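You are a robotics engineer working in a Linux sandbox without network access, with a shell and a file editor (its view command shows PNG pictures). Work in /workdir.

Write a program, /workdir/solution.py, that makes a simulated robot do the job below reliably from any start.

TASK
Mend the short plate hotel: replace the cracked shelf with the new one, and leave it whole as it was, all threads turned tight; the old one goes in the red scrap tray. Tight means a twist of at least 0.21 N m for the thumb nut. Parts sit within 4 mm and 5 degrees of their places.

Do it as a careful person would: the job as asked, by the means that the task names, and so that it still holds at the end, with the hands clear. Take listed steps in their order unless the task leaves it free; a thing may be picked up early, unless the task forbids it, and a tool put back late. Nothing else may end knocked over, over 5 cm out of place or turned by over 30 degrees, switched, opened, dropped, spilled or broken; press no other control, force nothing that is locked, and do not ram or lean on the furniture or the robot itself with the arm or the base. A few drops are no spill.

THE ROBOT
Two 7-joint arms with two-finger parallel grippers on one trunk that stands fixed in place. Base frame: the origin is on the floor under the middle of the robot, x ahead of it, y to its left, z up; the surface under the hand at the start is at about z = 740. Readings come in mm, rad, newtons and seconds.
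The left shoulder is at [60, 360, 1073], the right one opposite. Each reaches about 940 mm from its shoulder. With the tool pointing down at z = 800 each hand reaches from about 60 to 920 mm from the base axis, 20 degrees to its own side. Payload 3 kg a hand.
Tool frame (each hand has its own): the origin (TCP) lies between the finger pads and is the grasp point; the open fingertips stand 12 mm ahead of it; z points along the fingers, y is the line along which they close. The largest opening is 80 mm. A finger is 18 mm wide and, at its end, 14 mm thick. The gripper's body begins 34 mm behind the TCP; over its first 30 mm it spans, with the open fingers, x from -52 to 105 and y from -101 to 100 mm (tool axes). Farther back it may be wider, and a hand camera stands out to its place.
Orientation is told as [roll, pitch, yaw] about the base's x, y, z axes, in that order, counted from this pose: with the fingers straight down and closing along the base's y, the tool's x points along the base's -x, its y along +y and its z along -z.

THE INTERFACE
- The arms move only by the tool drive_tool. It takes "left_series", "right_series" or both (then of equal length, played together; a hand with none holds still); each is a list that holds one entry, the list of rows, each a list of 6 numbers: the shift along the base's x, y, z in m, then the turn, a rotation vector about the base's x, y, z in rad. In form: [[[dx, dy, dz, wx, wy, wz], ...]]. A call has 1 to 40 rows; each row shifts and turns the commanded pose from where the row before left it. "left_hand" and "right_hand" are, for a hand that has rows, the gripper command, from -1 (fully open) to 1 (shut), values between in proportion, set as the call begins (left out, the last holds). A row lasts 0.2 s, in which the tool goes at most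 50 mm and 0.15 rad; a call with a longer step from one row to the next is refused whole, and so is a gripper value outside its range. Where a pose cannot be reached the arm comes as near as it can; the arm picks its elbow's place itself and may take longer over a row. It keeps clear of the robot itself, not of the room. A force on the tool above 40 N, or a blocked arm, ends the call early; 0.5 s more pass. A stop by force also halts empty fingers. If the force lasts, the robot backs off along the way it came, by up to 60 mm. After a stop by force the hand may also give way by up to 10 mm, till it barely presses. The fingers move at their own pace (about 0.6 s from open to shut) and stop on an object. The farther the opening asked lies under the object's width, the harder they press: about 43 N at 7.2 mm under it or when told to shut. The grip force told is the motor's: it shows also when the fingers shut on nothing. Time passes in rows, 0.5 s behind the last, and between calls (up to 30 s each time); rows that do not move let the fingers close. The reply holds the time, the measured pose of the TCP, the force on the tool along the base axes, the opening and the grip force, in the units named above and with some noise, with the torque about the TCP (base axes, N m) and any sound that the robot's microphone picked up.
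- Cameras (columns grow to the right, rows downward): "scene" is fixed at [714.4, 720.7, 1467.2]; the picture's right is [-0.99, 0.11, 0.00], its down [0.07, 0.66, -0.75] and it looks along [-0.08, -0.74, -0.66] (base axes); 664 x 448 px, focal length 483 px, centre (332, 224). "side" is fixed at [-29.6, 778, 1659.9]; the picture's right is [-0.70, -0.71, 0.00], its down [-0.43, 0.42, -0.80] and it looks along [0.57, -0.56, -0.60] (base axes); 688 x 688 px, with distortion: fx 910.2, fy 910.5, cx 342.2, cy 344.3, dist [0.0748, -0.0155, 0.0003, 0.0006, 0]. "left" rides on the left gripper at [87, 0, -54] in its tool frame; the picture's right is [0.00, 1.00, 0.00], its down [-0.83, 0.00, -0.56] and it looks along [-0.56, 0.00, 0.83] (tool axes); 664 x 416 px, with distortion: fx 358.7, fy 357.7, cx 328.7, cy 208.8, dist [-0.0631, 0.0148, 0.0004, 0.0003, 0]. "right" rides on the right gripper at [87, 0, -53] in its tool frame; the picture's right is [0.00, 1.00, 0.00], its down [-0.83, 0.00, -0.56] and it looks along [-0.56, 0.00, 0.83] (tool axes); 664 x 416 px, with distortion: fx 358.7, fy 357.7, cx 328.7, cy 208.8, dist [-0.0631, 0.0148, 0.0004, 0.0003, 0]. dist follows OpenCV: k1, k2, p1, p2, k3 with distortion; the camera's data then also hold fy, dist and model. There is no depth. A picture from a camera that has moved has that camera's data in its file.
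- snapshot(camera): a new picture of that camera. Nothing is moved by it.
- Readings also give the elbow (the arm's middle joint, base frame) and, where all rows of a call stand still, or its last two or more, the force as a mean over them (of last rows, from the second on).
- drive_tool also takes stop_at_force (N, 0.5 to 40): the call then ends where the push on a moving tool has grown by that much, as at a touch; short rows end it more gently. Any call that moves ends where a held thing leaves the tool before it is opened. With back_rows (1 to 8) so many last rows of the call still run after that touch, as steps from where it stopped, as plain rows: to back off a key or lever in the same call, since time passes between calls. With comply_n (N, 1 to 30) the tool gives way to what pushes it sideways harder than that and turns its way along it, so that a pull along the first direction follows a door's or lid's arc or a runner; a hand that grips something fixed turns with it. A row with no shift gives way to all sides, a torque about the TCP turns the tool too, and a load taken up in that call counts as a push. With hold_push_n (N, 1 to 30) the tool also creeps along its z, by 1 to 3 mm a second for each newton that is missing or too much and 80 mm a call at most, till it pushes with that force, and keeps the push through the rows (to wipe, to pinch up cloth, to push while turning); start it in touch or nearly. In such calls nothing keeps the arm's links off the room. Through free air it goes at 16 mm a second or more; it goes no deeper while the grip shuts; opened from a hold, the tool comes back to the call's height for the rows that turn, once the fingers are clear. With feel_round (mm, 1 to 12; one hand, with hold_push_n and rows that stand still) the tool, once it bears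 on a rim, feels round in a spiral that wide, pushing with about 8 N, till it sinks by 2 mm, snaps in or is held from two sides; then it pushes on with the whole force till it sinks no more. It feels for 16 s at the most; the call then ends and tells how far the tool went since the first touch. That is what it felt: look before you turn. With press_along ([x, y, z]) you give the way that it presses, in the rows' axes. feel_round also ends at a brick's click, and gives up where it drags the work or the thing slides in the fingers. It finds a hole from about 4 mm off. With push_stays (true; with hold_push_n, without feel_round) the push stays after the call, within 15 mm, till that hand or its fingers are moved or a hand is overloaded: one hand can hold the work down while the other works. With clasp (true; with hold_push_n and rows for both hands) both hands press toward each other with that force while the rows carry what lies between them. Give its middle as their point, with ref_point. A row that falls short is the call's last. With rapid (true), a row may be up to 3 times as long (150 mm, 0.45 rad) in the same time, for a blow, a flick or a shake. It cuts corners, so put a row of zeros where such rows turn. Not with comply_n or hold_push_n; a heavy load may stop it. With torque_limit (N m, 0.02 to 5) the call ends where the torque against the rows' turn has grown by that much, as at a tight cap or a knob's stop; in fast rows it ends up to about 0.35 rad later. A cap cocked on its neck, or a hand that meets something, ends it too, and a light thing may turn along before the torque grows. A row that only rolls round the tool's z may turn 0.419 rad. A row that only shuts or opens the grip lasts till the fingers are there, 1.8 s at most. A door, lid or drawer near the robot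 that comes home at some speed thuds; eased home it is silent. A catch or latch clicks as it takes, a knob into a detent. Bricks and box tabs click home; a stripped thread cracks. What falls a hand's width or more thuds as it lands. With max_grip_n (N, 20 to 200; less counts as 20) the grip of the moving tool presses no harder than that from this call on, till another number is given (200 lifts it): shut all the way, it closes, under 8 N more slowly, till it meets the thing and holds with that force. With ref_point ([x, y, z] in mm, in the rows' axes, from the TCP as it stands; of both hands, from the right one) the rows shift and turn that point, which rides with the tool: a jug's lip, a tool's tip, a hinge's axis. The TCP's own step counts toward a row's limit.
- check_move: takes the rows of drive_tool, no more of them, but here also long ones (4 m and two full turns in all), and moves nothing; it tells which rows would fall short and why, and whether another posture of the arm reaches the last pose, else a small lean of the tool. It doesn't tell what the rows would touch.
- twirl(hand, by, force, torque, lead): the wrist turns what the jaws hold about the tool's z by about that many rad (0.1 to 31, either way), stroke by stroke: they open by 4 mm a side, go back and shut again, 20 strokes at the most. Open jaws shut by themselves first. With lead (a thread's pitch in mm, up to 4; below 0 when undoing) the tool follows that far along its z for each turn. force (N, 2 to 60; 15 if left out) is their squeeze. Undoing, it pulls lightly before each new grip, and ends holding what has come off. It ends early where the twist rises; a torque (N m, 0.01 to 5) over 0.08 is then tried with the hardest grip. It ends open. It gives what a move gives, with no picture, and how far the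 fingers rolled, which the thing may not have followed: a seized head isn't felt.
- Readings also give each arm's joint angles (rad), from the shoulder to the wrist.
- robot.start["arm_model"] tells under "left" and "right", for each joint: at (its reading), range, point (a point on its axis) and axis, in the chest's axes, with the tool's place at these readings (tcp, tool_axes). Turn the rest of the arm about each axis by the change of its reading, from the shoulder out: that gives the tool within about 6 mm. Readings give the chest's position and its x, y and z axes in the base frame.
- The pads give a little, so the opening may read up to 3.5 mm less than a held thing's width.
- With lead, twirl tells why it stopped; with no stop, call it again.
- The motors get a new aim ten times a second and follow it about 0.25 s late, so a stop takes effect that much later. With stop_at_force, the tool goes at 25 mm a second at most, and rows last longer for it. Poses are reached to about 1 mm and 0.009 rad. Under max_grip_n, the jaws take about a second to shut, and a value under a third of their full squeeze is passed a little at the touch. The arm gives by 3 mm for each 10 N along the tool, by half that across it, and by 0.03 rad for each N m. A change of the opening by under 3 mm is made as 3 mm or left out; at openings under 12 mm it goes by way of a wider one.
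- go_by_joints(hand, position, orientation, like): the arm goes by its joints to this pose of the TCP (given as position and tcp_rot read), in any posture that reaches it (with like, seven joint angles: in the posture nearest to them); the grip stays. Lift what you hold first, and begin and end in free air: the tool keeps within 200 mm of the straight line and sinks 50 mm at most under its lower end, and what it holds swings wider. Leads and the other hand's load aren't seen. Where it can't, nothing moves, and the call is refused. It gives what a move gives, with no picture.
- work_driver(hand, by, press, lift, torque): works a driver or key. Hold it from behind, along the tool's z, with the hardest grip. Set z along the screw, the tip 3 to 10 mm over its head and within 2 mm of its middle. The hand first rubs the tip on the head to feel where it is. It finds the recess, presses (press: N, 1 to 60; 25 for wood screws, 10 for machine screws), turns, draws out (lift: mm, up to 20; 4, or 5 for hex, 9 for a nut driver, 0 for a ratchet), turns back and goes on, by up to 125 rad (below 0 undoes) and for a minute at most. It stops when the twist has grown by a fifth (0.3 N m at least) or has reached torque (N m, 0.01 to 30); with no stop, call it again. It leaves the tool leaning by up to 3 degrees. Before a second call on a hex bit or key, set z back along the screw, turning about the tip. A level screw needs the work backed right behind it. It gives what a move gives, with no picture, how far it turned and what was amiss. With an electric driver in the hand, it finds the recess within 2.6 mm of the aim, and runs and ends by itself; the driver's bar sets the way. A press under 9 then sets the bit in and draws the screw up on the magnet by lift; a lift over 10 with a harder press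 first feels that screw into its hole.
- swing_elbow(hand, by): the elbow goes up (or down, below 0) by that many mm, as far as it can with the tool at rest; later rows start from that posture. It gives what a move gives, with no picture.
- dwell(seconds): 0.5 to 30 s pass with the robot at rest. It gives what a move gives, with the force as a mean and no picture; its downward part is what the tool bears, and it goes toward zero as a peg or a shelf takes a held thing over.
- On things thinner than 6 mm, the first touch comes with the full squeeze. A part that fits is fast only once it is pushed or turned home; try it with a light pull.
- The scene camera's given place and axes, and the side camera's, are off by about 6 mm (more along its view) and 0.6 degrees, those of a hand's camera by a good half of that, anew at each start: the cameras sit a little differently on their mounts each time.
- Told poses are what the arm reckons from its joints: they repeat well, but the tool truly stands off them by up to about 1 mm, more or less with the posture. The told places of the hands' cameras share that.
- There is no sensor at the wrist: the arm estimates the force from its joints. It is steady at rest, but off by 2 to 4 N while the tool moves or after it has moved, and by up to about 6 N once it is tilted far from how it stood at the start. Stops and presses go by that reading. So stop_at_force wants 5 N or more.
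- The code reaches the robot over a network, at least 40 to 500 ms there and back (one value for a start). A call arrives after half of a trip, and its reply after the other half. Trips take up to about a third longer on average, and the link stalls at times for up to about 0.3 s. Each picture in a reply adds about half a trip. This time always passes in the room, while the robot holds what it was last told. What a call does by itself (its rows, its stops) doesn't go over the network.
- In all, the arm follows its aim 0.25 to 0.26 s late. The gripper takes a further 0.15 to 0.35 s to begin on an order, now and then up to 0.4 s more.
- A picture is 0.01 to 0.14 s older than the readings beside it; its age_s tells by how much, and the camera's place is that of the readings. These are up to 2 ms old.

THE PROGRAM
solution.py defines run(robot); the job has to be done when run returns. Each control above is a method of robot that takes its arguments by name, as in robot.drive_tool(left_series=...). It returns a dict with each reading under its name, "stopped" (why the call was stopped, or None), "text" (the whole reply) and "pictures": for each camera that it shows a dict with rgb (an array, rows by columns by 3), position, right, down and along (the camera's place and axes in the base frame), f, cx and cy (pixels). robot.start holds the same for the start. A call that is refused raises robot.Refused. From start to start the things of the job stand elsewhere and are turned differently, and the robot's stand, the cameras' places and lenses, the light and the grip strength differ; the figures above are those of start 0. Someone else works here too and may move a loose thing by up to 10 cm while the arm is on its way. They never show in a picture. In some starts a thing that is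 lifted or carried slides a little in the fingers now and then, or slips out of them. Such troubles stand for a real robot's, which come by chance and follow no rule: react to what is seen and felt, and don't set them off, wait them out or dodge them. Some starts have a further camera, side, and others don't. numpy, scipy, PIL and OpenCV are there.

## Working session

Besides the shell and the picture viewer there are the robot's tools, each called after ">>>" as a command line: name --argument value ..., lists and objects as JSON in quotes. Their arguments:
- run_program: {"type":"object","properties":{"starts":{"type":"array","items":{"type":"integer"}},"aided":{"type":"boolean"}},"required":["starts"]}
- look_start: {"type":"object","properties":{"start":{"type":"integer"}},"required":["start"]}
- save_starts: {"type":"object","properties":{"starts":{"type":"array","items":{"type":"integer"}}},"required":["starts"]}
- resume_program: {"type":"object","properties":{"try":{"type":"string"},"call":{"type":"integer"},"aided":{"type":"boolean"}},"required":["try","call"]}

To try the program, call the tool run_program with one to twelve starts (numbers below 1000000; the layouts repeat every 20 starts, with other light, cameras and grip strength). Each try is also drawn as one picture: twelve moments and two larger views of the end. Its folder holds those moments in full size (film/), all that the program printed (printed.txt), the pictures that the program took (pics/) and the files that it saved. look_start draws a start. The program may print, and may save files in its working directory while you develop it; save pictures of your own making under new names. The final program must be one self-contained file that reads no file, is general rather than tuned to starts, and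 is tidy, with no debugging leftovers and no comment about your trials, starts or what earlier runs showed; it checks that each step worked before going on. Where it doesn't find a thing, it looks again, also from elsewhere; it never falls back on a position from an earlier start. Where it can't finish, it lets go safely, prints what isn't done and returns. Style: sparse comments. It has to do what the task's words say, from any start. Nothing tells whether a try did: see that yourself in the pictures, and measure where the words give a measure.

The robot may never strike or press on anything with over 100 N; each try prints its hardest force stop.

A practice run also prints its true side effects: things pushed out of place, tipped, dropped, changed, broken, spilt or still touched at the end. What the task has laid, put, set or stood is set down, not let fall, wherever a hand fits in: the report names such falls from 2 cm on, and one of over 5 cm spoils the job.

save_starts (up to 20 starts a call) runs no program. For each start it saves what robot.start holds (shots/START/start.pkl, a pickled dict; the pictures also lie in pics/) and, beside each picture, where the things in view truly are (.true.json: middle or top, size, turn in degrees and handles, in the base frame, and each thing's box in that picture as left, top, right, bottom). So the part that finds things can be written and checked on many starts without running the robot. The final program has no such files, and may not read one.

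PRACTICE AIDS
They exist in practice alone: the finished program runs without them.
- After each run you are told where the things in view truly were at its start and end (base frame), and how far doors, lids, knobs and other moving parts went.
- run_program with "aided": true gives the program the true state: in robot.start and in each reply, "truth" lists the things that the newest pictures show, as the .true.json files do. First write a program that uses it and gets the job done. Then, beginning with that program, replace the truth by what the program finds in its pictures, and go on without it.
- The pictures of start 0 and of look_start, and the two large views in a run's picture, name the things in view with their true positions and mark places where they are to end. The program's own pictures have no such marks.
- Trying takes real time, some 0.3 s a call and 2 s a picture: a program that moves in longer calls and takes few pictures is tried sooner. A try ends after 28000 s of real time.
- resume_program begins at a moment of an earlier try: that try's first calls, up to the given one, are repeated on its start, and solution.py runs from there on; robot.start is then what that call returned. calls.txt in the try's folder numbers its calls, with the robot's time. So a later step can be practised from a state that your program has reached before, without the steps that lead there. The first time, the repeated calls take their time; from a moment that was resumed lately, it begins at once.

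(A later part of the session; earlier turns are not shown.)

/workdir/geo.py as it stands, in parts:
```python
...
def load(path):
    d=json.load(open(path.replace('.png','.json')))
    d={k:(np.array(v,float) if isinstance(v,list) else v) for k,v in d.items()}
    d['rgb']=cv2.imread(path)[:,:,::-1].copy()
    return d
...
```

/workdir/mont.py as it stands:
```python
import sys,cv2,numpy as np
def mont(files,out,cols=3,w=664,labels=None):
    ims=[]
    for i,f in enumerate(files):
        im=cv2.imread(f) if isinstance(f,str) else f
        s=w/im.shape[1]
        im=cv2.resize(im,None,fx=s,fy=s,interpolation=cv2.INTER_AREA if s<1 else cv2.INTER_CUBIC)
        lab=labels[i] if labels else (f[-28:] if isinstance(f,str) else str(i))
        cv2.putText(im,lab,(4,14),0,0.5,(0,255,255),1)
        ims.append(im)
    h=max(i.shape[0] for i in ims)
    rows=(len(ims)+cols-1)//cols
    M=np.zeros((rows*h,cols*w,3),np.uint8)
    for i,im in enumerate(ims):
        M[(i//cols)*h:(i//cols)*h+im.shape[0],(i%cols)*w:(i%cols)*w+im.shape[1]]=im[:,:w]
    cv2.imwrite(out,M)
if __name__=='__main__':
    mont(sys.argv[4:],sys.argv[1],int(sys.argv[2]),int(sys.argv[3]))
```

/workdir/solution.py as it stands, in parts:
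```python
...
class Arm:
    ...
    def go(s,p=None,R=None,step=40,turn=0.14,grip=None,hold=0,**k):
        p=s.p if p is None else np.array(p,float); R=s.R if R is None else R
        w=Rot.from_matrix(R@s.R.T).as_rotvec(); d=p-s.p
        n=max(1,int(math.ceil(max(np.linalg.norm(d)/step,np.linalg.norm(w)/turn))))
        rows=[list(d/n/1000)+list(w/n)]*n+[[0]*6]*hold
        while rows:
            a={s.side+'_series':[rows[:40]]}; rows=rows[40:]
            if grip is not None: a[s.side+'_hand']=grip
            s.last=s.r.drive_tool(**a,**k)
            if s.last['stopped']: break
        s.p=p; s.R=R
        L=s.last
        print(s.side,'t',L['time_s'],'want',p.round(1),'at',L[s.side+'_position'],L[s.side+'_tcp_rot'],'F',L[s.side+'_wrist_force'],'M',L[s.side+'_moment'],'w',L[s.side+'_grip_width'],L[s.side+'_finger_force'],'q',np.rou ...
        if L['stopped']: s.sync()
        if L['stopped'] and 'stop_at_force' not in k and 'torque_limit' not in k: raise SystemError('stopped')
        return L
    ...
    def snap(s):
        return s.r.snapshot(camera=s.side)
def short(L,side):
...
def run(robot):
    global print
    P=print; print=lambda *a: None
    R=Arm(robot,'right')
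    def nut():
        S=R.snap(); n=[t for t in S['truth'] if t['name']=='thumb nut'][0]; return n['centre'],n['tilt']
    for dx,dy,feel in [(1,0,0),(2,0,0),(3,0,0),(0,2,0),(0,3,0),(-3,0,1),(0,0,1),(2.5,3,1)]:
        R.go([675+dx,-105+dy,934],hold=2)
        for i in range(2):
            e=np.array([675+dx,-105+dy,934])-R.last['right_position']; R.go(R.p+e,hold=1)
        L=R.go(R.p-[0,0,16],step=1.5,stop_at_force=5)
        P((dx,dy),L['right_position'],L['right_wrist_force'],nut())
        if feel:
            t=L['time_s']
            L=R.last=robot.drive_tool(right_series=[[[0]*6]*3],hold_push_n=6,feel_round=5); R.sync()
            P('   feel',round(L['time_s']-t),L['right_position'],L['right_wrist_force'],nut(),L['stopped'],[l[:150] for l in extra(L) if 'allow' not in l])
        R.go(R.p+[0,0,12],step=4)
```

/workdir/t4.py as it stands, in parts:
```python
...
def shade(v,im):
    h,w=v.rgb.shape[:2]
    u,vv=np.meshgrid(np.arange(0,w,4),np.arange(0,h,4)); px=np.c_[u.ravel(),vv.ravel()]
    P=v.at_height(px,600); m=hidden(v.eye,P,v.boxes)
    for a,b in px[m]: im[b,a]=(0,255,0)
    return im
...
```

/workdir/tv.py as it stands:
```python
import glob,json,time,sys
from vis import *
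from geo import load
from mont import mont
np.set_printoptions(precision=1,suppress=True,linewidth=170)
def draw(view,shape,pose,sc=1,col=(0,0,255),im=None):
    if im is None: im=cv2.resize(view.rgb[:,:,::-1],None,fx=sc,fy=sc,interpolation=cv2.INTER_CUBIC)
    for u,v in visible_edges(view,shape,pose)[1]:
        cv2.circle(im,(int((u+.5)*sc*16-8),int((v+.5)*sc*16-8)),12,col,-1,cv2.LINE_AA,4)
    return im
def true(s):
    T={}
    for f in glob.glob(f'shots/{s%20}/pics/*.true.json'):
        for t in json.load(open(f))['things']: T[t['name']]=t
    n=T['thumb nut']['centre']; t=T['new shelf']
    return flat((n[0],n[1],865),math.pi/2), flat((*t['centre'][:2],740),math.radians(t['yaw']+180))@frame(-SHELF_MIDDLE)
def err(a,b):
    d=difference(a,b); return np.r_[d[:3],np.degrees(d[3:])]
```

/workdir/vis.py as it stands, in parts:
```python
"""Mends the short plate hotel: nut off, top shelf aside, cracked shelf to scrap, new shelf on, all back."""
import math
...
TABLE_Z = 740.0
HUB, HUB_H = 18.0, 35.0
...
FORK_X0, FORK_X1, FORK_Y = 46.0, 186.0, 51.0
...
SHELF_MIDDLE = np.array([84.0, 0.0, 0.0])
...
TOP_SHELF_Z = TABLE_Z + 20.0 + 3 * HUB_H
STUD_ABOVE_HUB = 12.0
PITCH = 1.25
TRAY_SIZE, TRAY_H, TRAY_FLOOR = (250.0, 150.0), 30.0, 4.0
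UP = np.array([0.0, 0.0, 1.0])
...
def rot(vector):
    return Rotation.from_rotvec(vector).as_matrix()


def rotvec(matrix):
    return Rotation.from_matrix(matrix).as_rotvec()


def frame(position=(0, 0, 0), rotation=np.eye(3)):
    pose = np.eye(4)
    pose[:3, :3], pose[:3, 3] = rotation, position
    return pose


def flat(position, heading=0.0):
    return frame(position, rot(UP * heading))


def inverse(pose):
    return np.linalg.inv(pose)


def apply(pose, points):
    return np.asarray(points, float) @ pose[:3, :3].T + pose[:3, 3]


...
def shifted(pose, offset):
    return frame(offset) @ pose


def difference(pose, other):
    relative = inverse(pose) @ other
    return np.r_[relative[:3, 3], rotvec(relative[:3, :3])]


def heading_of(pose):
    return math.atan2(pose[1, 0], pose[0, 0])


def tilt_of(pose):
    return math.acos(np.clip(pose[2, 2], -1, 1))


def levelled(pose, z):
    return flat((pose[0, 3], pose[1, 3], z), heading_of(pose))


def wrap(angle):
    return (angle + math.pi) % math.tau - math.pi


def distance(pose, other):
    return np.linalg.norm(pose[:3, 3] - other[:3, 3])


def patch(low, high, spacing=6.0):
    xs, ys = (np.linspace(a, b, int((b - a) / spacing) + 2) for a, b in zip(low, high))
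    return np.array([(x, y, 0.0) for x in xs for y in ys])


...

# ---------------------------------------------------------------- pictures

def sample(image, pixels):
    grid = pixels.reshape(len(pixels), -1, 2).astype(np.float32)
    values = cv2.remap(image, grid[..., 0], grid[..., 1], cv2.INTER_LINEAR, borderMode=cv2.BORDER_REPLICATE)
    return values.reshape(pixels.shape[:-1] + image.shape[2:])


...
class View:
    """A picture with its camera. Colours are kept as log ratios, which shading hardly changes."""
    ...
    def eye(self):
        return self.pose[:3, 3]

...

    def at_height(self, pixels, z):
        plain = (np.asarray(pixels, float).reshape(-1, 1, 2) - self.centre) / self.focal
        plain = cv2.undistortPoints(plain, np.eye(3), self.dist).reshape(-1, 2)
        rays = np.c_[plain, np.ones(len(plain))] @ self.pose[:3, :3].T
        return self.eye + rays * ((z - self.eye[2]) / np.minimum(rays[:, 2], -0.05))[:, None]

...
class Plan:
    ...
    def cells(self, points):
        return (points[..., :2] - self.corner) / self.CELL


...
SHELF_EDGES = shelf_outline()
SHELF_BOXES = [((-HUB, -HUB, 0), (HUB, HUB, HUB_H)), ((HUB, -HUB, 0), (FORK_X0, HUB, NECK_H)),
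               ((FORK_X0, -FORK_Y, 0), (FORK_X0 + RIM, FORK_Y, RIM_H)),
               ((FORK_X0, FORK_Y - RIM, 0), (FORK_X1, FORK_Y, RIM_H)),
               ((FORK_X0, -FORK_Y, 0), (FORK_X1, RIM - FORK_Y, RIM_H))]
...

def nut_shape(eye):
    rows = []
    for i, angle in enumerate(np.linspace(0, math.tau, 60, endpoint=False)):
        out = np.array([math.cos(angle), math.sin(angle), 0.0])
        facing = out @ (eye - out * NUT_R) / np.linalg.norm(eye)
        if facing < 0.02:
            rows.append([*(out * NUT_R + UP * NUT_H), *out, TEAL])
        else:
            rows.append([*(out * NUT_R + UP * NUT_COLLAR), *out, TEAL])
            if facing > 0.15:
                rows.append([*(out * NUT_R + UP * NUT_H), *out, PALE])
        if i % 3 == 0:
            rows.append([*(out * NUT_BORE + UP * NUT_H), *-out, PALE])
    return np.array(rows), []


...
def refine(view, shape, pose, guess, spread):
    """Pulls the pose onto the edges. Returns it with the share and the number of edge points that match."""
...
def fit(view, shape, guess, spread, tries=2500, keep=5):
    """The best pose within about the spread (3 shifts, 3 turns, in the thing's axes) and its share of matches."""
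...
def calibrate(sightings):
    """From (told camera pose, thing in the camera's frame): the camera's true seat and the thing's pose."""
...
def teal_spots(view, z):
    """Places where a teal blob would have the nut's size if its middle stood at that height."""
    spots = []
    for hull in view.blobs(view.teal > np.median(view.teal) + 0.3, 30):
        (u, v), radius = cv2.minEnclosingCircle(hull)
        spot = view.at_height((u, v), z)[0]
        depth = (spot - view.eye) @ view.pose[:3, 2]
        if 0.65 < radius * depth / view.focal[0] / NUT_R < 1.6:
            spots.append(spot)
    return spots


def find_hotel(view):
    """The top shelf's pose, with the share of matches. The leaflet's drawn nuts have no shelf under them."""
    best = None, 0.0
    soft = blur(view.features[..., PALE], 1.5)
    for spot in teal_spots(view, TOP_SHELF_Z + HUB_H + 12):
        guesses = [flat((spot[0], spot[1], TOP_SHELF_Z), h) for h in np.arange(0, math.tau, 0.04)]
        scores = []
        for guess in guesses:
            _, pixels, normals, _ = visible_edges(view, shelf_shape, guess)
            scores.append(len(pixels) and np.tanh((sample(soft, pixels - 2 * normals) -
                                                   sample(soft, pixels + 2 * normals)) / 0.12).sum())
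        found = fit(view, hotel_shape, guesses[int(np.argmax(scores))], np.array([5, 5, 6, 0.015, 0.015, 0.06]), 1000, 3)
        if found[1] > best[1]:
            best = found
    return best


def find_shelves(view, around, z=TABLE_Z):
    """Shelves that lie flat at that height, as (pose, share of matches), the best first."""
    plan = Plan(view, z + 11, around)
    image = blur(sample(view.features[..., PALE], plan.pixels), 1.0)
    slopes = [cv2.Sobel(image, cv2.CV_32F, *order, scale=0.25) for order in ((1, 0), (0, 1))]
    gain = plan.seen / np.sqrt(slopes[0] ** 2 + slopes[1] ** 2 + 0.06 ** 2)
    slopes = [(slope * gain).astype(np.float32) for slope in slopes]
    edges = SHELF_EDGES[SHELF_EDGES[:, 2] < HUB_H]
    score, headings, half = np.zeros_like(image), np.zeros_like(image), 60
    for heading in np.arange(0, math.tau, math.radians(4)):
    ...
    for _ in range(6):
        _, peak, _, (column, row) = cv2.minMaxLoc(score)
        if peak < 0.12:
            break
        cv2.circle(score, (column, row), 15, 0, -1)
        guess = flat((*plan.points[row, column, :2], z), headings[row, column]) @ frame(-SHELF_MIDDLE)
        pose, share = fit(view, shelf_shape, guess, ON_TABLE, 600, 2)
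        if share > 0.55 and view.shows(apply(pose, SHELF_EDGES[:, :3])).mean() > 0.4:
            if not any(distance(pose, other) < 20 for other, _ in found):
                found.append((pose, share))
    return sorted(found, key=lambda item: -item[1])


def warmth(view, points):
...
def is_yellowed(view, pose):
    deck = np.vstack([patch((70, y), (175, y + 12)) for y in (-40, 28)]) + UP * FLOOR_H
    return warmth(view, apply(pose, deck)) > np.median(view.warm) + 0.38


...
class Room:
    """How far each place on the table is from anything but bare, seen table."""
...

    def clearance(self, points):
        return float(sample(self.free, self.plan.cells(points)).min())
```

View /workdir/v/a.png

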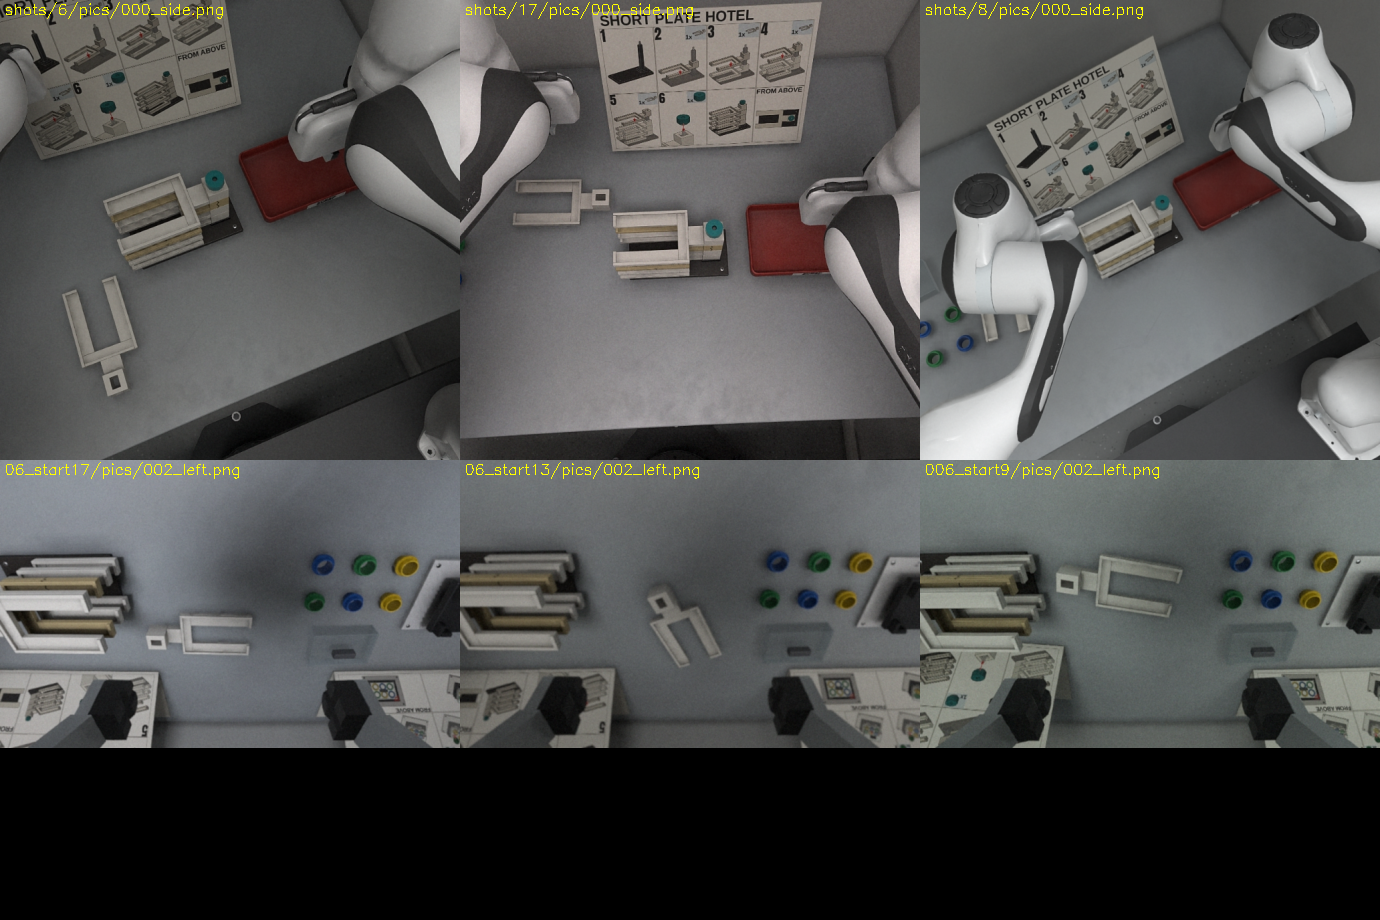

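```bash
cd /workdir; python3 - <<'E'
s=open('vis.py').read()
s=s.replace("STUD_ABOVE_HUB = 12.0\n","NUT_SEAT_Z = TOP_SHELF_Z + HUB_H\nSTUD_TOP_Z, THREAD_LENGTH = NUT_SEAT_Z + 14.5, 7.5\n")
s=s.replace("teal_spots(view, TOP_SHELF_Z + HUB_H + 12)","teal_spots(view, NUT_SEAT_Z + 12)")
s=s.replace('''def nut_shape(eye):''','''def hub_shape(eye):
    return SHELF_EDGES[SHELF_EDGES[:, 2] == HUB_H], SHELF_BOXES


def nut_shape(eye):''')
s=s.replace('''def distance(pose, other):''','''def at_height(pose, z):
    return frame((pose[0, 3], pose[1, 3], z), pose[:3, :3])


def distance(pose, other):''')
s=s.replace("view.at_height(","view.on_level(").replace("def at_height(self","def on_level(self")
s=s.replace('''            if not any(distance(pose, other) < 20 for other, _ in found):
                found.append((pose, share))
    return sorted(found, key=lambda item: -item[1])''','''            found.append((pose, share))
    middles = [pose @ frame(SHELF_MIDDLE) for pose, _ in found]
    return [pose for (pose, share), middle in zip(found, middles) if abs(pose[2, 3] - z) < 30 and
            not any(better > share and distance(middle, other) < 80 for (_, better), other in zip(found, middles))]''')
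s=s.replace('"""Shelves that lie flat at that height, as (pose, share of matches), the best first."""','"""The poses of the shelves that lie flat at that height."""')
s=s.replace('''    def clearance(self, points):
        return float(sample(self.free, self.plan.cells(points)).min())''','''    def clutter(self, points, margin=15.0):
        return float(np.maximum(1 - sample(self.free, self.plan.cells(points)) / margin, 0).mean())''')
open('vis.py','w').write(s)
E
sed -i 's/v.at_height/v.on_level/' t4.py
cat > job.py <<'E'


# ---------------------------------------------------------------- arms

DOWN = np.diag([-1.0, 1.0, -1.0])
SHOULDER_X, SHOULDER_Y, REACH = 60.0, 360.0, 810.0
CRUISE_Z, SURVEY_Z = STUD_TOP_Z + 60, TABLE_Z + 330
STILL = [0.0] * 6
HAND_PATCH = patch((-52, -101), (110, 101), 12)


class Trouble(Exception):
    """A step didn't work; it may work after another look."""


def hand_pose(position, yaw=0.0, lean=0.0):
    return frame(position, rot(UP * yaw) @ rot([0, lean, 0]) @ DOWN)


def yaw_of(tool):
    return math.atan2(-tool[0, 1], tool[1, 1])


def between(start, goal, swing=0.0, step=45.0, turn=0.14):
    """Poses along a straight line. The swing about the vertical may be over half a turn."""
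    shift = goal[:3, 3] - start[:3, 3]
    rest = rotvec(goal[:3, :3] @ start[:3, :3].T @ rot(-UP * swing))
    count = int(max(np.linalg.norm(shift) / step, (abs(swing) + np.linalg.norm(rest)) / turn)) + 1
    return [frame(start[:3, 3] + shift * t, rot(rest * t) @ rot(UP * swing * t) @ start[:3, :3])
            for t in np.linspace(0, 1, count + 1)]


class Arm:
    def __init__(self, robot, side):
        self.robot, self.side = robot, side
        self.sign = 1 if side == "left" else -1
        self.shoulder = np.array([SHOULDER_X, self.sign * SHOULDER_Y])
        self.reply = robot.start
        self.mount = np.eye(4)
        self.load = None

    def read(self, name):
        return self.reply[f"{self.side}_{name}"]

    @property
    def pose(self):
        return frame(self.read("position"), Rotation.from_euler("xyz", self.read("tcp_rot")).as_matrix() @ DOWN)

    @property
    def width(self):
        return self.read("grip_width")

    def call(self, control, **arguments):
        self.reply = getattr(self.robot, control)(**arguments)
        if self.load and self.width < self.load.width - 8:
            part, self.load = self.load, None
            part.pose = self.pose @ part.held
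            raise Trouble(f"the {part.name} slipped out of the fingers")
        return self.reply["stopped"]

    def drive(self, rows, opening=None, **options):
        """Plays the rows. Returns whether a stop that was asked for ended them."""
        if opening is not None:
            options[f"{self.side}_hand"] = 1 - opening / 40
        for first in range(0, len(rows), 40):
            stopped = self.call("drive_tool", **{f"{self.side}_series": [rows[first:first + 40]]}, **options)
            if stopped and options.keys() & {"stop_at_force", "feel_round"}:
                return True
            if stopped:
                raise Trouble(f"the {self.side} arm was stopped: {stopped}")
        return False

    def move(self, goal, swing=0.0, step=45.0, **options):
        poses = between(self.pose, goal, swing, step)
        rows = [[*map(float, (b[:3, 3] - a[:3, 3]) / 1000), *map(float, rotvec(b[:3, :3] @ a[:3, :3].T))]
                for a, b in zip(poses, poses[1:])]
        touched = self.drive(rows + [STILL], **options)
        if not touched and distance(self.pose, goal) > 12:
            raise Trouble(f"the {self.side} arm fell short")
        return touched

    def shift(self, offset, **options):
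        return self.move(shifted(self.pose, offset), **options)

    def settle(self, goal):
        for _ in range(4):
            error = difference(self.pose, goal)
            if np.linalg.norm(error[:3]) < 0.5 and np.linalg.norm(error[3:]) < 0.006:
                break
            self.move(goal, step=15.0)

    def wrist_angle(self, tool):
        """About where the last joint would stand at this pose."""
        x, y = tool[:2, 3] - self.shoulder
        return wrap(self.sign * (yaw_of(tool) - math.atan2(y, x)) + 0.6) - 0.6

    def easy_yaw(self, tool):
        x, y = tool[:2, 3] - self.shoulder
        return math.atan2(y, x) + self.sign * self.wrist_angle(tool)

    def reaches(self, tool):
        return 220 < np.linalg.norm(tool[:2, 3] - self.shoulder) < REACH

    def glide(self, goal, **options):
        """Moves to the goal, turning the way that the wrist has room for."""
        joints = self.read("joint angles")
        rough = self.sign * (joints[6] - joints[0] - joints[2])
        self.move(goal, self.easy_yaw(goal) - rough - wrap(yaw_of(self.pose) - rough), **options)

    def rise(self, z=CRUISE_Z):
        if self.pose[2, 3] < z - 5:
            self.move(at_height(self.pose, z))

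    def travel(self, goal, opening=None):
        """Goes to the goal, above the hotel's height unless the goal is close by."""
        error = difference(self.pose, goal)
        if np.linalg.norm((goal - self.pose)[:2, 3]) > 30 or np.linalg.norm(error[3:]) > 0.3:
            self.rise()
            self.glide(at_height(goal, max(goal[2, 3], CRUISE_Z)), opening=opening)
        self.move(goal, opening=opening)

    def grip(self, opening):
        self.drive([STILL], opening=opening)
        self.drive([STILL] * 2)

    def release(self, opening):
        self.load = None
        self.grip(opening)

    def view(self, picture):
        half = self.width / 2
        finger = [((-10.5, half + 0.5, -14), (10.5, half + 15, 13)), ((-11, half + 6, -22), (11, half + 24, -6)),
                  ((-12, half + 10, -36), (12, half + 36, -16))]
        boxes = [(self.pose @ flat((0, 0, 0), turn), *box) for turn in (0, math.pi) for box in finger]
        return View(picture, self.mount, boxes)

    def look(self):
        self.call("snapshot", camera=self.side)
        return self.view(self.reply["pictures"][self.side])

    def survey(self, point, yaw=0.0):
        """A view from high up with the point of the table well inside it."""
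        position = np.array([*point[:2], SURVEY_Z]) - rot(UP * yaw) @ (90, 0, 0)
        way = position[:2] - self.shoulder
        position[:2] = self.shoulder + way * np.clip(np.linalg.norm(way), 280, 720) / np.linalg.norm(way)
        self.travel(hand_pose(position, yaw), opening=80)
        return self.look()

    def twirl(self, by, **options):
        """Returns why it stopped, if it did, and how far the fingers rolled."""
        stopped = self.call("twirl", hand=self.side, by=by, lead=math.copysign(PITCH, by), **options)
        return stopped or "", abs(self.reply.get("fingers rolled", 0.0))


# ---------------------------------------------------------------- parts and grips

class Grip:
    """The tool's pose on a part, where it comes from, and how wide the fingers open for it."""

    def __init__(self, position, yaw, lean=0.0, standoff=(0, 0, 45), opening=58.0):
        self.tool = hand_pose(position, yaw, lean)
        self.standoff = shifted(self.tool, standoff)
        self.opening = opening


NUT_GRIP = Grip((0, 0, 15), 0.0)
# Leaning back, the hand clears the post, which stands far out of the lower shelves.
LEANING = Grip((0, 0, 22), math.pi, 0.75, (-30, 0, 38), 70.0)
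LENGTHWISE = Grip((0, 0, 30), -math.pi / 2)
TABLE_GRIPS = [LENGTHWISE, Grip((0, 0, 30), math.pi / 2)] + [
    Grip(position, yaw) for position in ((0, 0, 24), (25, 0, 15)) for yaw in (math.pi, 0.0)]

SHELF_PATCH = np.vstack([patch((-HUB, -HUB), (FORK_X0, HUB), 9), patch((FORK_X0, -FORK_Y), (FORK_X1, FORK_Y), 9)])
HOTEL_LOW, HOTEL_HIGH = np.array([-30.0, -FORK_Y]), np.array([FORK_X1, FORK_Y])
CARRY_Z, OVER_POST_Z = TABLE_Z + 62, STUD_TOP_Z + 12
NEAR, IN_HAND = np.array([5, 5, 4, 0.015, 0.015, 0.05]), np.array([2.5, 2.5, 2.5, 0.03, 0.03, 0.03])
TIGHT = 0.3


class Part:
    """A part, and where it may be parked: a ground to keep free and the bounds, in the hotel's frame."""

    def __init__(self, name, shape, width, ground, liked, low, high):
        self.name, self.shape, self.width = name, shape, width
        self.ground, self.liked, self.places = ground, np.array([*liked, 0]), patch(low, high, 12)
        self.pose = self.held = self.spot = None

    def match(self, view, guess, spread, tries=2500):
        """The part's pose near the guess and the share of its edges that match; a shelf's hub has to match too."""
        if self.shape is nut_shape:
            spread = spread * (1, 1, 1, 1, 1, 0.01)
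        pose, share = fit(view, self.shape, guess, spread, tries)
        if self.shape is shelf_shape:
            share = min(share, 1.3 * refine(view, hub_shape, pose, pose, IN_HAND / 8)[1])
        return pose, share


# ---------------------------------------------------------------- the job

class Job:
    def __init__(self, robot):
        self.robot = robot
        self.left, self.right = Arm(robot, "left"), Arm(robot, "right")
        self.fixed_cameras = [name for name in ("scene", "side") if name in robot.start["pictures"]]
        self.hotel = self.tray = None
        self.seats = {}
        by_hotel = np.vstack([SHELF_PATCH, patch((-80, -95), (-30, 95), 12)]), (-20, 185), (-60, 180), (20, 260)
        self.nut = Part("thumb nut", nut_shape, 31.0, patch((-45, -20), (45, 20)), (-260, 120), (-290, 110), (60, 290))
        self.top = Part("top shelf", shelf_shape, 36.0, SHELF_PATCH, (-290, 240), (-296, 140), (-250, 265))
        self.cracked = Part("cracked shelf", shelf_shape, 36.0, *by_hotel)
        self.new = Part("new shelf", shelf_shape, 36.0, *by_hotel)

    def run(self):
        steps = [
            ("find the hotel and the scrap tray", None, self.find_hotel),
            ("undo the thumb nut", None, self.undo_nut),
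            ("put the thumb nut aside", self.nut, self.park_nut),
            ("put the top shelf aside", self.top, self.park_top),
            ("put the cracked shelf in the scrap tray", self.cracked, self.scrap),
            ("fit the new shelf", self.new, lambda: self.fit_shelf(self.new, LEANING, TOP_SHELF_Z - HUB_H)),
            ("put the top shelf back", self.top, lambda: self.fit_shelf(self.top, LENGTHWISE, TOP_SHELF_Z)),
            ("put the thumb nut on its stud", self.nut, self.fit_nut),
            ("tighten the thumb nut", None, self.tighten),
        ]
        for index, (name, part, step) in enumerate(steps):
            if not self.persist(name, part, step):
                print("Not done:", "; ".join(name for name, _, _ in steps[index:]))
                break
        else:
            print("The hotel is mended and the cracked shelf is in the scrap tray.")
        self.let_go()

    def persist(self, name, part, step, tries=6):
        for attempt in range(tries):
            try:
                if attempt:
                    self.let_go()
                if attempt and part:
                    self.find(part)
                step()
                return True
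            except (Trouble, self.robot.Refused) as trouble:
                print(f"Trying to {name}: {trouble}.")
        return False

    def let_go(self):
        """Sets down whatever is held and takes both hands up."""
        for arm in (self.left, self.right):
            try:
                if arm.load:
                    self.carry(arm, arm.load.spot)
                    self.set_down(arm, arm.load.spot)
            except (Trouble, self.robot.Refused) as trouble:
                print(f"Letting go: {trouble}.")
            try:
                if arm.load:
                    arm.move(at_height(arm.pose, TABLE_Z + 14), stop_at_force=6)
                if arm.width < 45:
                    arm.release(52)
                arm.rise()
            except (Trouble, self.robot.Refused) as trouble:
                print(f"Letting go: {trouble}.")

    # ------------------------------------------------------------ places

    def place(self, along, out, z):
        """A pose by the hotel: along its forks from the post, and out toward the robot."""
        return at_height(self.hotel @ frame((along, out, 0)), z)

    def on_post(self, part):
        return np.linalg.norm((part.pose - self.hotel)[:2, 3]) < 10 and part.pose[2, 3] > TABLE_Z + 50

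    def hotel_gap(self, points):
        local = apply(inverse(self.hotel), points)[:, :2]
        return np.linalg.norm(local - np.clip(local, HOTEL_LOW, HOTEL_HIGH), axis=1).min()

    def make_way(self, arm):
        """Takes the other arm out of this one's way."""
        other, spot = (self.left, (480, 130)) if arm is self.right else (self.right, (-230, 20))
        waiting = self.place(*spot, SURVEY_Z) @ hand_pose((0, 0, 0), -math.pi / 2)
        if distance(other.pose, waiting) > 20:
            other.travel(waiting)

    def fixed_views(self):
        return [View(self.robot.snapshot(camera=name)["pictures"][name]) for name in self.fixed_cameras]

    def choose_spot(self, part):
        self.make_way(self.right)
        views = [self.right.survey(self.place(-110, 190, 0)[:3, 3])] + self.fixed_views()
        own = [] if part.pose is None or self.on_post(part) else [apply(part.pose, part.ground)]
        room = Room(views, self.hotel[:3, 3], own)

        def cost(place):
            return 2000 * room.clutter(apply(self.hotel, part.ground + place)) + np.linalg.norm(place - part.liked)

        part.spot = self.place(*min([part.liked, *part.places], key=cost)[:2], TABLE_Z)
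        return part.spot

    # ------------------------------------------------------------ looking

    def search_hotel(self):
        def views():
            yield self.right.look()
            yield from self.fixed_views()
            yield self.left.look()
            for point in ((700, -150), (520, -150), (700, -350)):
                yield self.right.survey(point)

        for view in views():
            pose, share = find_hotel(view)
            if share > 0.42:
                return levelled(pose, TOP_SHELF_Z)
        raise Trouble("the hotel is not to be seen")

    def find_hotel(self):
        """Finds the hotel, and from three close views of it how the right hand's camera truly sits."""
        arm = self.right
        self.hotel = self.search_hotel()
        self.make_way(arm)
        rough, share = find_hotel(arm.survey(self.hotel[:3, 3] + (60, 0, 0)))
        if share < 0.42 or abs(rough[2, 3] - TOP_SHELF_Z) > 20:
            raise Trouble("the hotel is not where it seemed to be")
        sightings = []
        for tool in (hand_pose((0, 0, 100), -math.pi / 2), hand_pose((0, 0, 100), -0.1),
                     hand_pose((-35, 0, 85), math.pi, 0.75)):
            arm.glide(levelled(rough, TOP_SHELF_Z) @ tool)
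            view = arm.look()
            pose, share = fit(view, hotel_shape, rough, np.array([7, 7, 6, 0.015, 0.015, 0.02]), 6000)
            if share < 0.42:
                raise Trouble("the top shelf doesn't show clearly")
            sightings.append((view.told, inverse(view.pose) @ pose))
        mount, pose, misfit = calibrate(sightings)
        if misfit > 6 or abs(pose[2, 3] - TOP_SHELF_Z) > 6:
            raise Trouble("the views of the hotel don't agree")
        arm.mount, self.hotel = mount, levelled(pose, TOP_SHELF_Z)
        self.top.pose, self.cracked.pose = self.hotel, at_height(self.hotel, TOP_SHELF_Z - HUB_H)
        self.find_tray()

    def find_tray(self):
        self.make_way(self.right)
        for along, out in ((-200, -20), (-200, 90), (-120, 0), (-280, 0)):
            tray = find_tray(self.right.survey(self.place(along, out, 0)[:3, 3]))
            if tray is not None:
                turned = abs(wrap(heading_of(tray) - heading_of(self.hotel))) > math.pi / 2
                self.tray = tray @ flat((0, 0, 0), math.pi * turned)
                return
        raise Trouble("the scrap tray is not to be seen")

    def sight(self, arm, part, guess):
        """The part's pose in a close view, lying level at the guess's height; None if it isn't there."""
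        view = arm.look()
        for spread, tries in ((NEAR, 2500), (NEAR * (3, 3, 1, 1, 1, 3), 12000)):
            pose, share = part.match(view, guess, spread, tries)
            if share > 0.5 and abs(pose[2, 3] - guess[2, 3]) < 12 and tilt_of(pose) < 0.09:
                return levelled(pose, guess[2, 3])
        return None

    def candidates(self, view, part, near):
        if part is self.nut:
            poses = [flat(spot, heading_of(self.hotel)) for spot in teal_spots(view, TABLE_Z + 12)]
        else:
            others = [other.pose for other in (self.top, self.new) if other is not part and other.pose is not None]
            poses = [pose for pose in find_shelves(view, near[:3, 3])
                     if is_yellowed(view, pose) == (part is self.cracked)
                     and all(distance(pose, other) > 40 for other in others)]
        poses = [levelled(pose, TABLE_Z) for pose in poses]
        return sorted((pose for pose in poses if self.hotel_gap([pose[:3, 3]]) > 10), key=lambda p: distance(p, near))

    def find(self, part):
        """Looks for the part on the post, if it was last near there, and then on the table."""
        near = self.place(330, 20, TABLE_Z) if part.pose is None else part.pose
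        if np.linalg.norm((near - self.hotel)[:2, 3]) < 25:
            z = {self.nut: NUT_SEAT_Z + THREAD_LENGTH, self.top: TOP_SHELF_Z}.get(part, TOP_SHELF_Z - HUB_H)
            self.make_way(self.right)
            self.right.travel(self.place(0, 0, CRUISE_Z) @ hand_pose((0, 0, 0), -math.pi / 2), opening=80)
            part.pose = self.sight(self.right, part, at_height(self.hotel, z))
            if part.pose is not None:
                return
        part.pose = near

        def hints():
            yield near
            for view in self.fixed_views():
                yield from self.candidates(view, part, near)[:2]
            yield from (self.place(along, out, 0) for along in (0, -230, 230, 420) for out in (190, 20))

        for hint in hints():
            middle = hint[:3, 3] if part is self.nut else apply(hint, SHELF_MIDDLE)
            arm = self.left if apply(inverse(self.hotel), middle)[0] > 150 else self.right
            self.make_way(arm)
            for pose in self.candidates(arm.survey(middle), part, near)[:1]:
                part.pose = pose
                return
        raise Trouble(f"the {part.name} is not to be seen")

    def measure_load(self, arm):
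        """Looks how the part sits in the fingers, where it may have slid."""
        part, view = arm.load, arm.look()
        pose, share = part.match(view, arm.pose @ part.held, IN_HAND)
        if share < 0.6:
            slides = [frame((0, 0, down), rot([0, turn, 0])) for down in (0, 6) for turn in np.arange(-0.5, 0.55, 0.1)]
            found = [part.match(view, arm.pose @ slide @ part.held, IN_HAND, 800) for slide in slides]
            pose, share = max([(pose, share), *found], key=lambda item: item[1])
        if share < 0.42:
            raise Trouble(f"the {part.name} doesn't show in the fingers")
        part.held = inverse(arm.pose) @ pose
        return pose

    # ------------------------------------------------------------ handling

    def take(self, arm, part, grip):
        self.make_way(arm)
        for _ in range(3):
            guess = part.pose
            arm.travel(guess @ grip.standoff, opening=grip.opening)
            pose = self.sight(arm, part, guess)
            if pose is None:
                raise Trouble(f"the {part.name} is not where it was")
            part.pose = pose
            if distance(pose, guess) < 8:
                break
        arm.move(pose @ grip.standoff)
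        if arm.move(pose @ grip.tool, stop_at_force=10) and distance(arm.pose, pose @ grip.tool) > 3:
            arm.move(pose @ grip.standoff)
            raise Trouble(f"the fingers met something on their way to the {part.name}")
        arm.settle(pose @ grip.tool)
        arm.grip(0)
        if abs(arm.width - part.width) > 3:
            arm.release(grip.opening)
            arm.move(pose @ grip.standoff)
            raise Trouble(f"the fingers didn't close on the {part.name}")
        arm.load, part.held, part.grip = part, inverse(arm.pose) @ pose, grip
        return self.measure_load(arm)

    def best_grip(self, part, goal):
        """The arm and grip that leave the wrist and the hand most room at both ends."""
        options = []
        for arm in (self.right, self.left):
            for grip in TABLE_GRIPS:
                tools = [pose @ grip.tool for pose in (part.pose, goal)]
                wrist = min(min(1.9 - angle, angle + 3.2) for angle in map(arm.wrist_angle, tools))
                gap = min(self.hotel_gap(apply(tool, HAND_PATCH)) for tool in tools)
                if all(map(arm.reaches, tools)) and wrist > 0 and gap > 8:
                    options.append((min(wrist / 0.4, gap / 30, 1.0), arm, grip))
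        if not options:
            raise Trouble(f"no hand can get at the {part.name}")
        return max(options, key=lambda option: option[0])[1:]

    def route(self, arm, start, goal):
        """The load's way: low round the hotel where that keeps clear of it, else over it."""
        a, b = levelled(start, CARRY_Z), levelled(goal, CARRY_Z)
        routes = [[a, b], [a, frame((a[0, 3], b[1, 3], CARRY_Z), b[:3, :3]), b]]
        if abs(wrap(heading_of(a) - heading_of(b))) > 0.3:
            routes = []
        for aside in (0, 40, 80, 120, 160):
            lane = (min(b[0, 3], self.hotel[0, 3] - 185), a[1, 3] + aside, CARRY_Z)
            routes.append([a, shifted(a, (0, aside, 0)), frame(lane, a[:3, :3]), frame(lane, b[:3, :3]), b])
        tool = inverse(arm.load.held)
        outline = np.vstack([HAND_PATCH, apply(arm.load.held, arm.load.ground)])
        for route in routes:
            tools = [pose @ tool for pose in route]
            gaps = [self.hotel_gap(apply(pose, outline)) for p, q in zip(tools, tools[1:])
                    for pose in between(p, q, arm.easy_yaw(q) - arm.easy_yaw(p), 15.0, 0.1)]
            if min(gaps) > min(20, gaps[0] - 2, gaps[-1] - 2) and min(gaps) > 5:
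                return route
        return [at_height(a, OVER_POST_Z), at_height(b, OVER_POST_Z)]

    def carry(self, arm, goal):
        """Lifts the load and brings it above the goal."""
        part = arm.load
        start = arm.pose @ part.held
        tool = inverse(part.held)
        if start[2, 3] > CARRY_Z + 10 or goal[2, 3] > CARRY_Z:
            route = [levelled(start, OVER_POST_Z), levelled(goal, OVER_POST_Z)]
        else:
            route = self.route(arm, start, goal)
        lift = route[0][2, 3] - start[2, 3]
        guarded = lift if start[2, 3] > CARRY_Z else 15
        if lift > 1 and arm.shift(UP * guarded, stop_at_force=20):
            raise Trouble(f"the {part.name} is stuck")
        for pose in route:
            if np.abs(difference(arm.pose, pose @ tool) / ([3] * 3 + [0.05] * 3)).max() > 1:
                arm.glide(pose @ tool, step=30.0)

    def set_down(self, arm, goal, opening=None):
        """Lowers the load till the table bears it, opens and looks where it lies."""
        part = arm.load
        for height in (40, 6):
            pose = self.measure_load(arm)
            turn = flat((0, 0, 0), heading_of(goal) - heading_of(pose))
            sag = pose[2, 3] - apply(pose, SHELF_PATCH * (part is not self.nut))[:, 2].min()
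            arm.move(shifted(turn @ frame(-pose[:3, 3]) @ arm.pose, goal[:3, 3] + UP * (height + sag)), step=30.0)
        for _ in range(2):
            arm.shift(UP * (goal[2, 3] - 8 - (arm.pose @ part.held)[2, 3]), step=2.0, stop_at_force=6)
            height = (arm.pose @ part.held)[2, 3] - goal[2, 3]
            if height < 4:
                break
        if height > 6:
            raise Trouble(f"the {part.name} rests on something")
        self.leave(arm, goal, opening)

    def leave(self, arm, goal, opening=None):
        part = arm.load
        arm.release(opening or part.grip.opening)
        part.pose = goal
        arm.shift(goal[:3, :3] @ (part.grip.standoff - part.grip.tool)[:3, 3], step=15.0)
        pose = self.sight(arm, part, goal)
        if pose is None or distance(pose, goal) > 12:
            raise Trouble(f"the {part.name} doesn't lie where it was put")
        part.pose = pose

    def relocate(self, part, goal, opening=None):
        arm, grip = self.best_grip(part, goal)
        self.take(arm, part, grip)
        self.carry(arm, goal)
        self.set_down(arm, goal, opening)

    def unstack(self, part, grip):
        spot = self.choose_spot(part)
        self.seats[grip] = self.take(self.right, part, grip)
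        self.carry(self.right, spot)
        self.set_down(self.right, spot)

    def is_parked(self, part):
        if part.spot is None or part.pose is None:
            return False
        turn = 0 if part is self.nut else wrap(heading_of(part.pose) - heading_of(part.spot))
        return distance(part.pose, part.spot) < 20 and abs(turn) < 0.2

    # ------------------------------------------------------------ steps

    def over_stud(self, nut_z):
        return at_height(self.hotel, nut_z) @ NUT_GRIP.tool

    def undo_nut(self):
        arm, nut = self.right, self.nut
        nut.pose, nut.grip = at_height(self.hotel, NUT_SEAT_Z), NUT_GRIP
        self.choose_spot(nut)
        arm.travel(nut.pose @ NUT_GRIP.standoff, opening=NUT_GRIP.opening)
        if arm.move(self.over_stud(NUT_SEAT_Z - 1), stop_at_force=10):
            raise Trouble("the fingers met something on their way to the thumb nut")
        arm.settle(self.over_stud(NUT_SEAT_Z - 1))
        for _ in range(5):
            arm.twirl(-31, force=25)
            if abs(arm.width - nut.width) < 3:
                arm.grip(0)
                arm.load, nut.held = nut, inverse(arm.pose) @ at_height(self.hotel, arm.pose[2, 3] - 17)
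                return
        raise Trouble("the thumb nut doesn't come off")

    def park_nut(self):
        arm, nut = self.right, self.nut
        if arm.load is nut:
            if arm.move(at_height(arm.pose, OVER_POST_Z + 20), stop_at_force=12):
                raise Trouble("the thumb nut is stuck on its stud")
            arm.glide(self.over_stud(OVER_POST_Z + 5))
            nut.held = frame(nut.held[:3, 3], inverse(NUT_GRIP.tool)[:3, :3])
        elif self.on_post(nut):
            self.take(arm, nut, NUT_GRIP)
        else:
            return
        self.carry(arm, nut.spot)
        self.set_down(arm, nut.spot)

    def park_top(self):
        if self.on_post(self.top):
            self.unstack(self.top, LENGTHWISE)
        if not self.is_parked(self.top):
            self.relocate(self.top, self.choose_spot(self.top))

    def scrap(self):
        if self.on_post(self.cracked):
            self.unstack(self.cracked, LEANING)
        self.find_tray()
        self.relocate(self.cracked, self.tray @ frame((8, 0, 0) - SHELF_MIDDLE), opening=46)

    def fit_shelf(self, part, grip, z):
        arm = self.right
        if part.pose is None:
            self.find(part)
        if self.on_post(part):
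            return
        if not self.is_parked(part):
            self.relocate(part, self.choose_spot(part))
        self.take(arm, part, grip)
        seat = levelled(self.seats.get(grip, self.hotel), z)
        self.carry(arm, seat)
        for height in (OVER_POST_Z, STUD_TOP_Z + 4):
            if tilt_of(self.measure_load(arm)) > 0.1:
                raise Trouble(f"the {part.name} hangs askew in the fingers")
            arm.settle(at_height(seat, height) @ inverse(part.held))
        for _ in range(4):
            arm.shift(UP * (z - 5 - (arm.pose @ part.held)[2, 3]), step=4.0, stop_at_force=10)
            if (arm.pose @ part.held)[2, 3] < z + 2.5:
                return self.leave(arm, seat)
            arm.drive([STILL] * 3, hold_push_n=10, feel_round=4, press_along=[0, 0, -1])
        raise Trouble(f"the {part.name} doesn't slide down the post")

    def fit_nut(self):
        arm, nut = self.right, self.nut
        if self.on_post(nut):
            return
        self.take(arm, nut, NUT_GRIP)
        start = at_height(self.hotel, NUT_SEAT_Z + THREAD_LENGTH)
        self.carry(arm, start)
        pose = self.measure_load(arm)
        if tilt_of(pose) > 0.1:
            raise Trouble("the thumb nut sits askew in the fingers")
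        arm.settle(self.over_stud(OVER_POST_Z - 4))
        arm.shift(UP * -24, step=1.5, stop_at_force=5)
        arm.drive([STILL] * 3, hold_push_n=6, feel_round=6)
        if self.measure_load(arm)[2, 3] > start[2, 3] + 2.5:
            raise Trouble("the thumb nut doesn't find its stud")
        arm.release(48)
        nut.pose = start

    def tighten(self):
        """The wrist's torque reading is noisy, so a stop counts only if it comes again after a firm stroke."""
        arm, length, turned = self.right, THREAD_LENGTH / PITCH * math.tau, 0.0
        arm.travel(self.over_stud(NUT_SEAT_Z + THREAD_LENGTH - 1), opening=48)
        while turned < 2 * length:
            z = NUT_SEAT_Z + max(1 - turned / length, 0) * THREAD_LENGTH
            arm.settle(shifted(at_height(frame(self.hotel[:3, 3], arm.pose[:3, :3]), z), UP * 14))
            stopped, rolled = arm.twirl(float(np.clip(length + 2 - turned, 3, 31)), force=20, torque=TIGHT)
            turned += max(rolled, 1.0)
            if stopped or turned > length:
                arm.glide(self.over_stud(NUT_SEAT_Z) @ flat((0, 0, 0), -2.0))
                arm.grip(0)
                arm.move(arm.pose @ flat((0, 0, 0), 2.0))
                arm.grip(48)
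                stopped, rolled = arm.twirl(2.5, force=20, torque=TIGHT)
                turned += 2.0 + rolled
                if "twist" in stopped:
                    break
        else:
            raise Trouble("the thumb nut doesn't get tight")
        arm.move(at_height(arm.pose, NUT_SEAT_Z + 60), opening=58)
        arm.glide(self.over_stud(NUT_SEAT_Z + 45))
        if self.sight(arm, self.nut, at_height(self.hotel, NUT_SEAT_Z)) is None:
            raise Trouble("the thumb nut is not on its seat")


def run(robot):
    Job(robot).run()
E
cat > dev.py <<'E'


# ---- development logging (not part of the final program)
np.set_printoptions(precision=1, suppress=True, linewidth=200)
def _p(pose):
    if pose is None: return 'None'
    return f"{pose[:3,3]} h{math.degrees(heading_of(pose)):.1f} t{math.degrees(tilt_of(pose)):.1f}"
_T = {}
_call = Arm.call
def _logged(self, control, **a):
    try:
        return _call(self, control, **a)
    finally:
        r = self.reply
        for t in r.get('truth', []) if control == 'snapshot' else []:
            if 'centre' in t and t['name'] != 'leaflet':
                key = (t['name'], tuple(np.round(np.array(t['centre']) / 2)), t['tilt'] // 2)
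                if key not in _T: _T[key] = 1; print('      T', t['name'], t['centre'], t['yaw'], t['tilt'])
        ex = [l[:110] for l in r['text'].split('\n') if not l.startswith(('left', 'right', 'chest', 'time_s', 'taken', 'strokes'))]
        if control != 'snapshot':
            print(f"    {self.side[0]} {r['time_s']:.0f} {control[:5]} {self.pose[:3,3]} y{yaw_of(self.pose):.2f} F{self.read('wrist_force')} w{self.width} q7 {self.read('joint angles')[6]:.2f} e{self.read('elbow')[1]:.0f}",
                  {k: v for k, v in a.items() if 'series' not in k and k != 'hand'} or '', ex or '')
        elif ex: print('    snap', ex)
Arm.call = _logged
def _trace(cls, name, show=None):
    f = getattr(cls, name)
    def g(self, *a, **k):
        if not show: print('>', name, *[getattr(x, 'name', getattr(x, 'side', '')) for x in a])
        r = f(self, *a, **k)
        if show: print('  =', name, show(self, r, *a))
        return r
    setattr(cls, name, g)
for _n in 'find_hotel find take carry set_down leave relocate unstack undo_nut park_nut park_top scrap fit_shelf fit_nut tighten let_go'.split(): _trace(Job, _n)
_trace(Part, 'match', lambda s, r, v, g, *a: f"{s.name} {_p(r[0])} share {r[1]:.2f} moved {difference(g, r[0])[:3]}")
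_trace(Job, 'choose_spot', lambda s, r, p: f"{p.name} {(inverse(s.hotel) @ r)[:2,3]} hotel {_p(s.hotel)} mount {s.right.mount[:3,3]}")
_trace(Job, 'find_tray', lambda s, r: _p(s.tray))
_trace(Job, 'candidates', lambda s, r, *a: [_p(x) for x in r])
_trace(Job, 'best_grip', lambda s, r, *a: f"{r[0].side} {TABLE_GRIPS.index(r[1])}")
_trace(Job, 'route', lambda s, r, *a: [_p(x) for x in r])
E
cat vis.py job.py dev.py > solution.py; python3 -c "import solution"
cat > t5.py <<'E'
from tv import *
import solution as S
ims=[]
for s in (1,4,5,9,10,13,16,17):
    fs=sorted(glob.glob(f'runs/006_start{s}/pics/*_right.png')); H,N=true(s)
    v=View(load(fs[5])); 
    sc=View(load(f'runs/006_start{s}/pics/020_scene.png'))
    l=View(load(f'runs/006_start{s}/pics/002_left.png'))
    print(s,[(round(distance(p,N)),is_yellowed(l,p)) for p in find_shelves(l,N[:3,3])],[(round(distance(p,N)),is_yellowed(sc,p)) for p in find_shelves(sc,N[:3,3])])
    room=Room([View(load(f'shots/{s}/pics/000_scene.png')),View(load(f'shots/{s}/pics/000_side.png'))],H[:3,3])
    ims.append(cv2.cvtColor(np.clip(room.free*8,0,255).astype(np.uint8),cv2.COLOR_GRAY2BGR))
mont(ims,'v/a.png',4,330)
E
python3 t5.py
```

```text
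1 [(7, np.False_)] [(13, np.False_)]
4 [(7, np.False_)] [(18, np.False_)]
5 [(7, np.False_)] [(29, np.False_)]
9 [(3, np.False_)] []
10 [(9, np.False_)] [(12, np.False_)]
13 [(8, np.False_)] [(9, np.False_)]
16 [] [(21, np.False_)]Traceback (most recent call last):
  File "/workdir/t5.py", line 7, in <module>
    sc=View(load(f'runs/006_start{s}/pics/020_scene.png'))
            ~~~~^^^^^^^^^^^^^^^^^^^^^^^^^^^^^^^^^^^^^^^^^
  File "/workdir/geo.py", line 3, in load
    d=json.load(open(path.replace('.png','.json')))
                ~~~~^^^^^^^^^^^^^^^^^^^^^^^^^^^^^^
FileNotFoundError: [Errno 2] No such file or directory: 'runs/006_start17/pics/020_scene.json'
```

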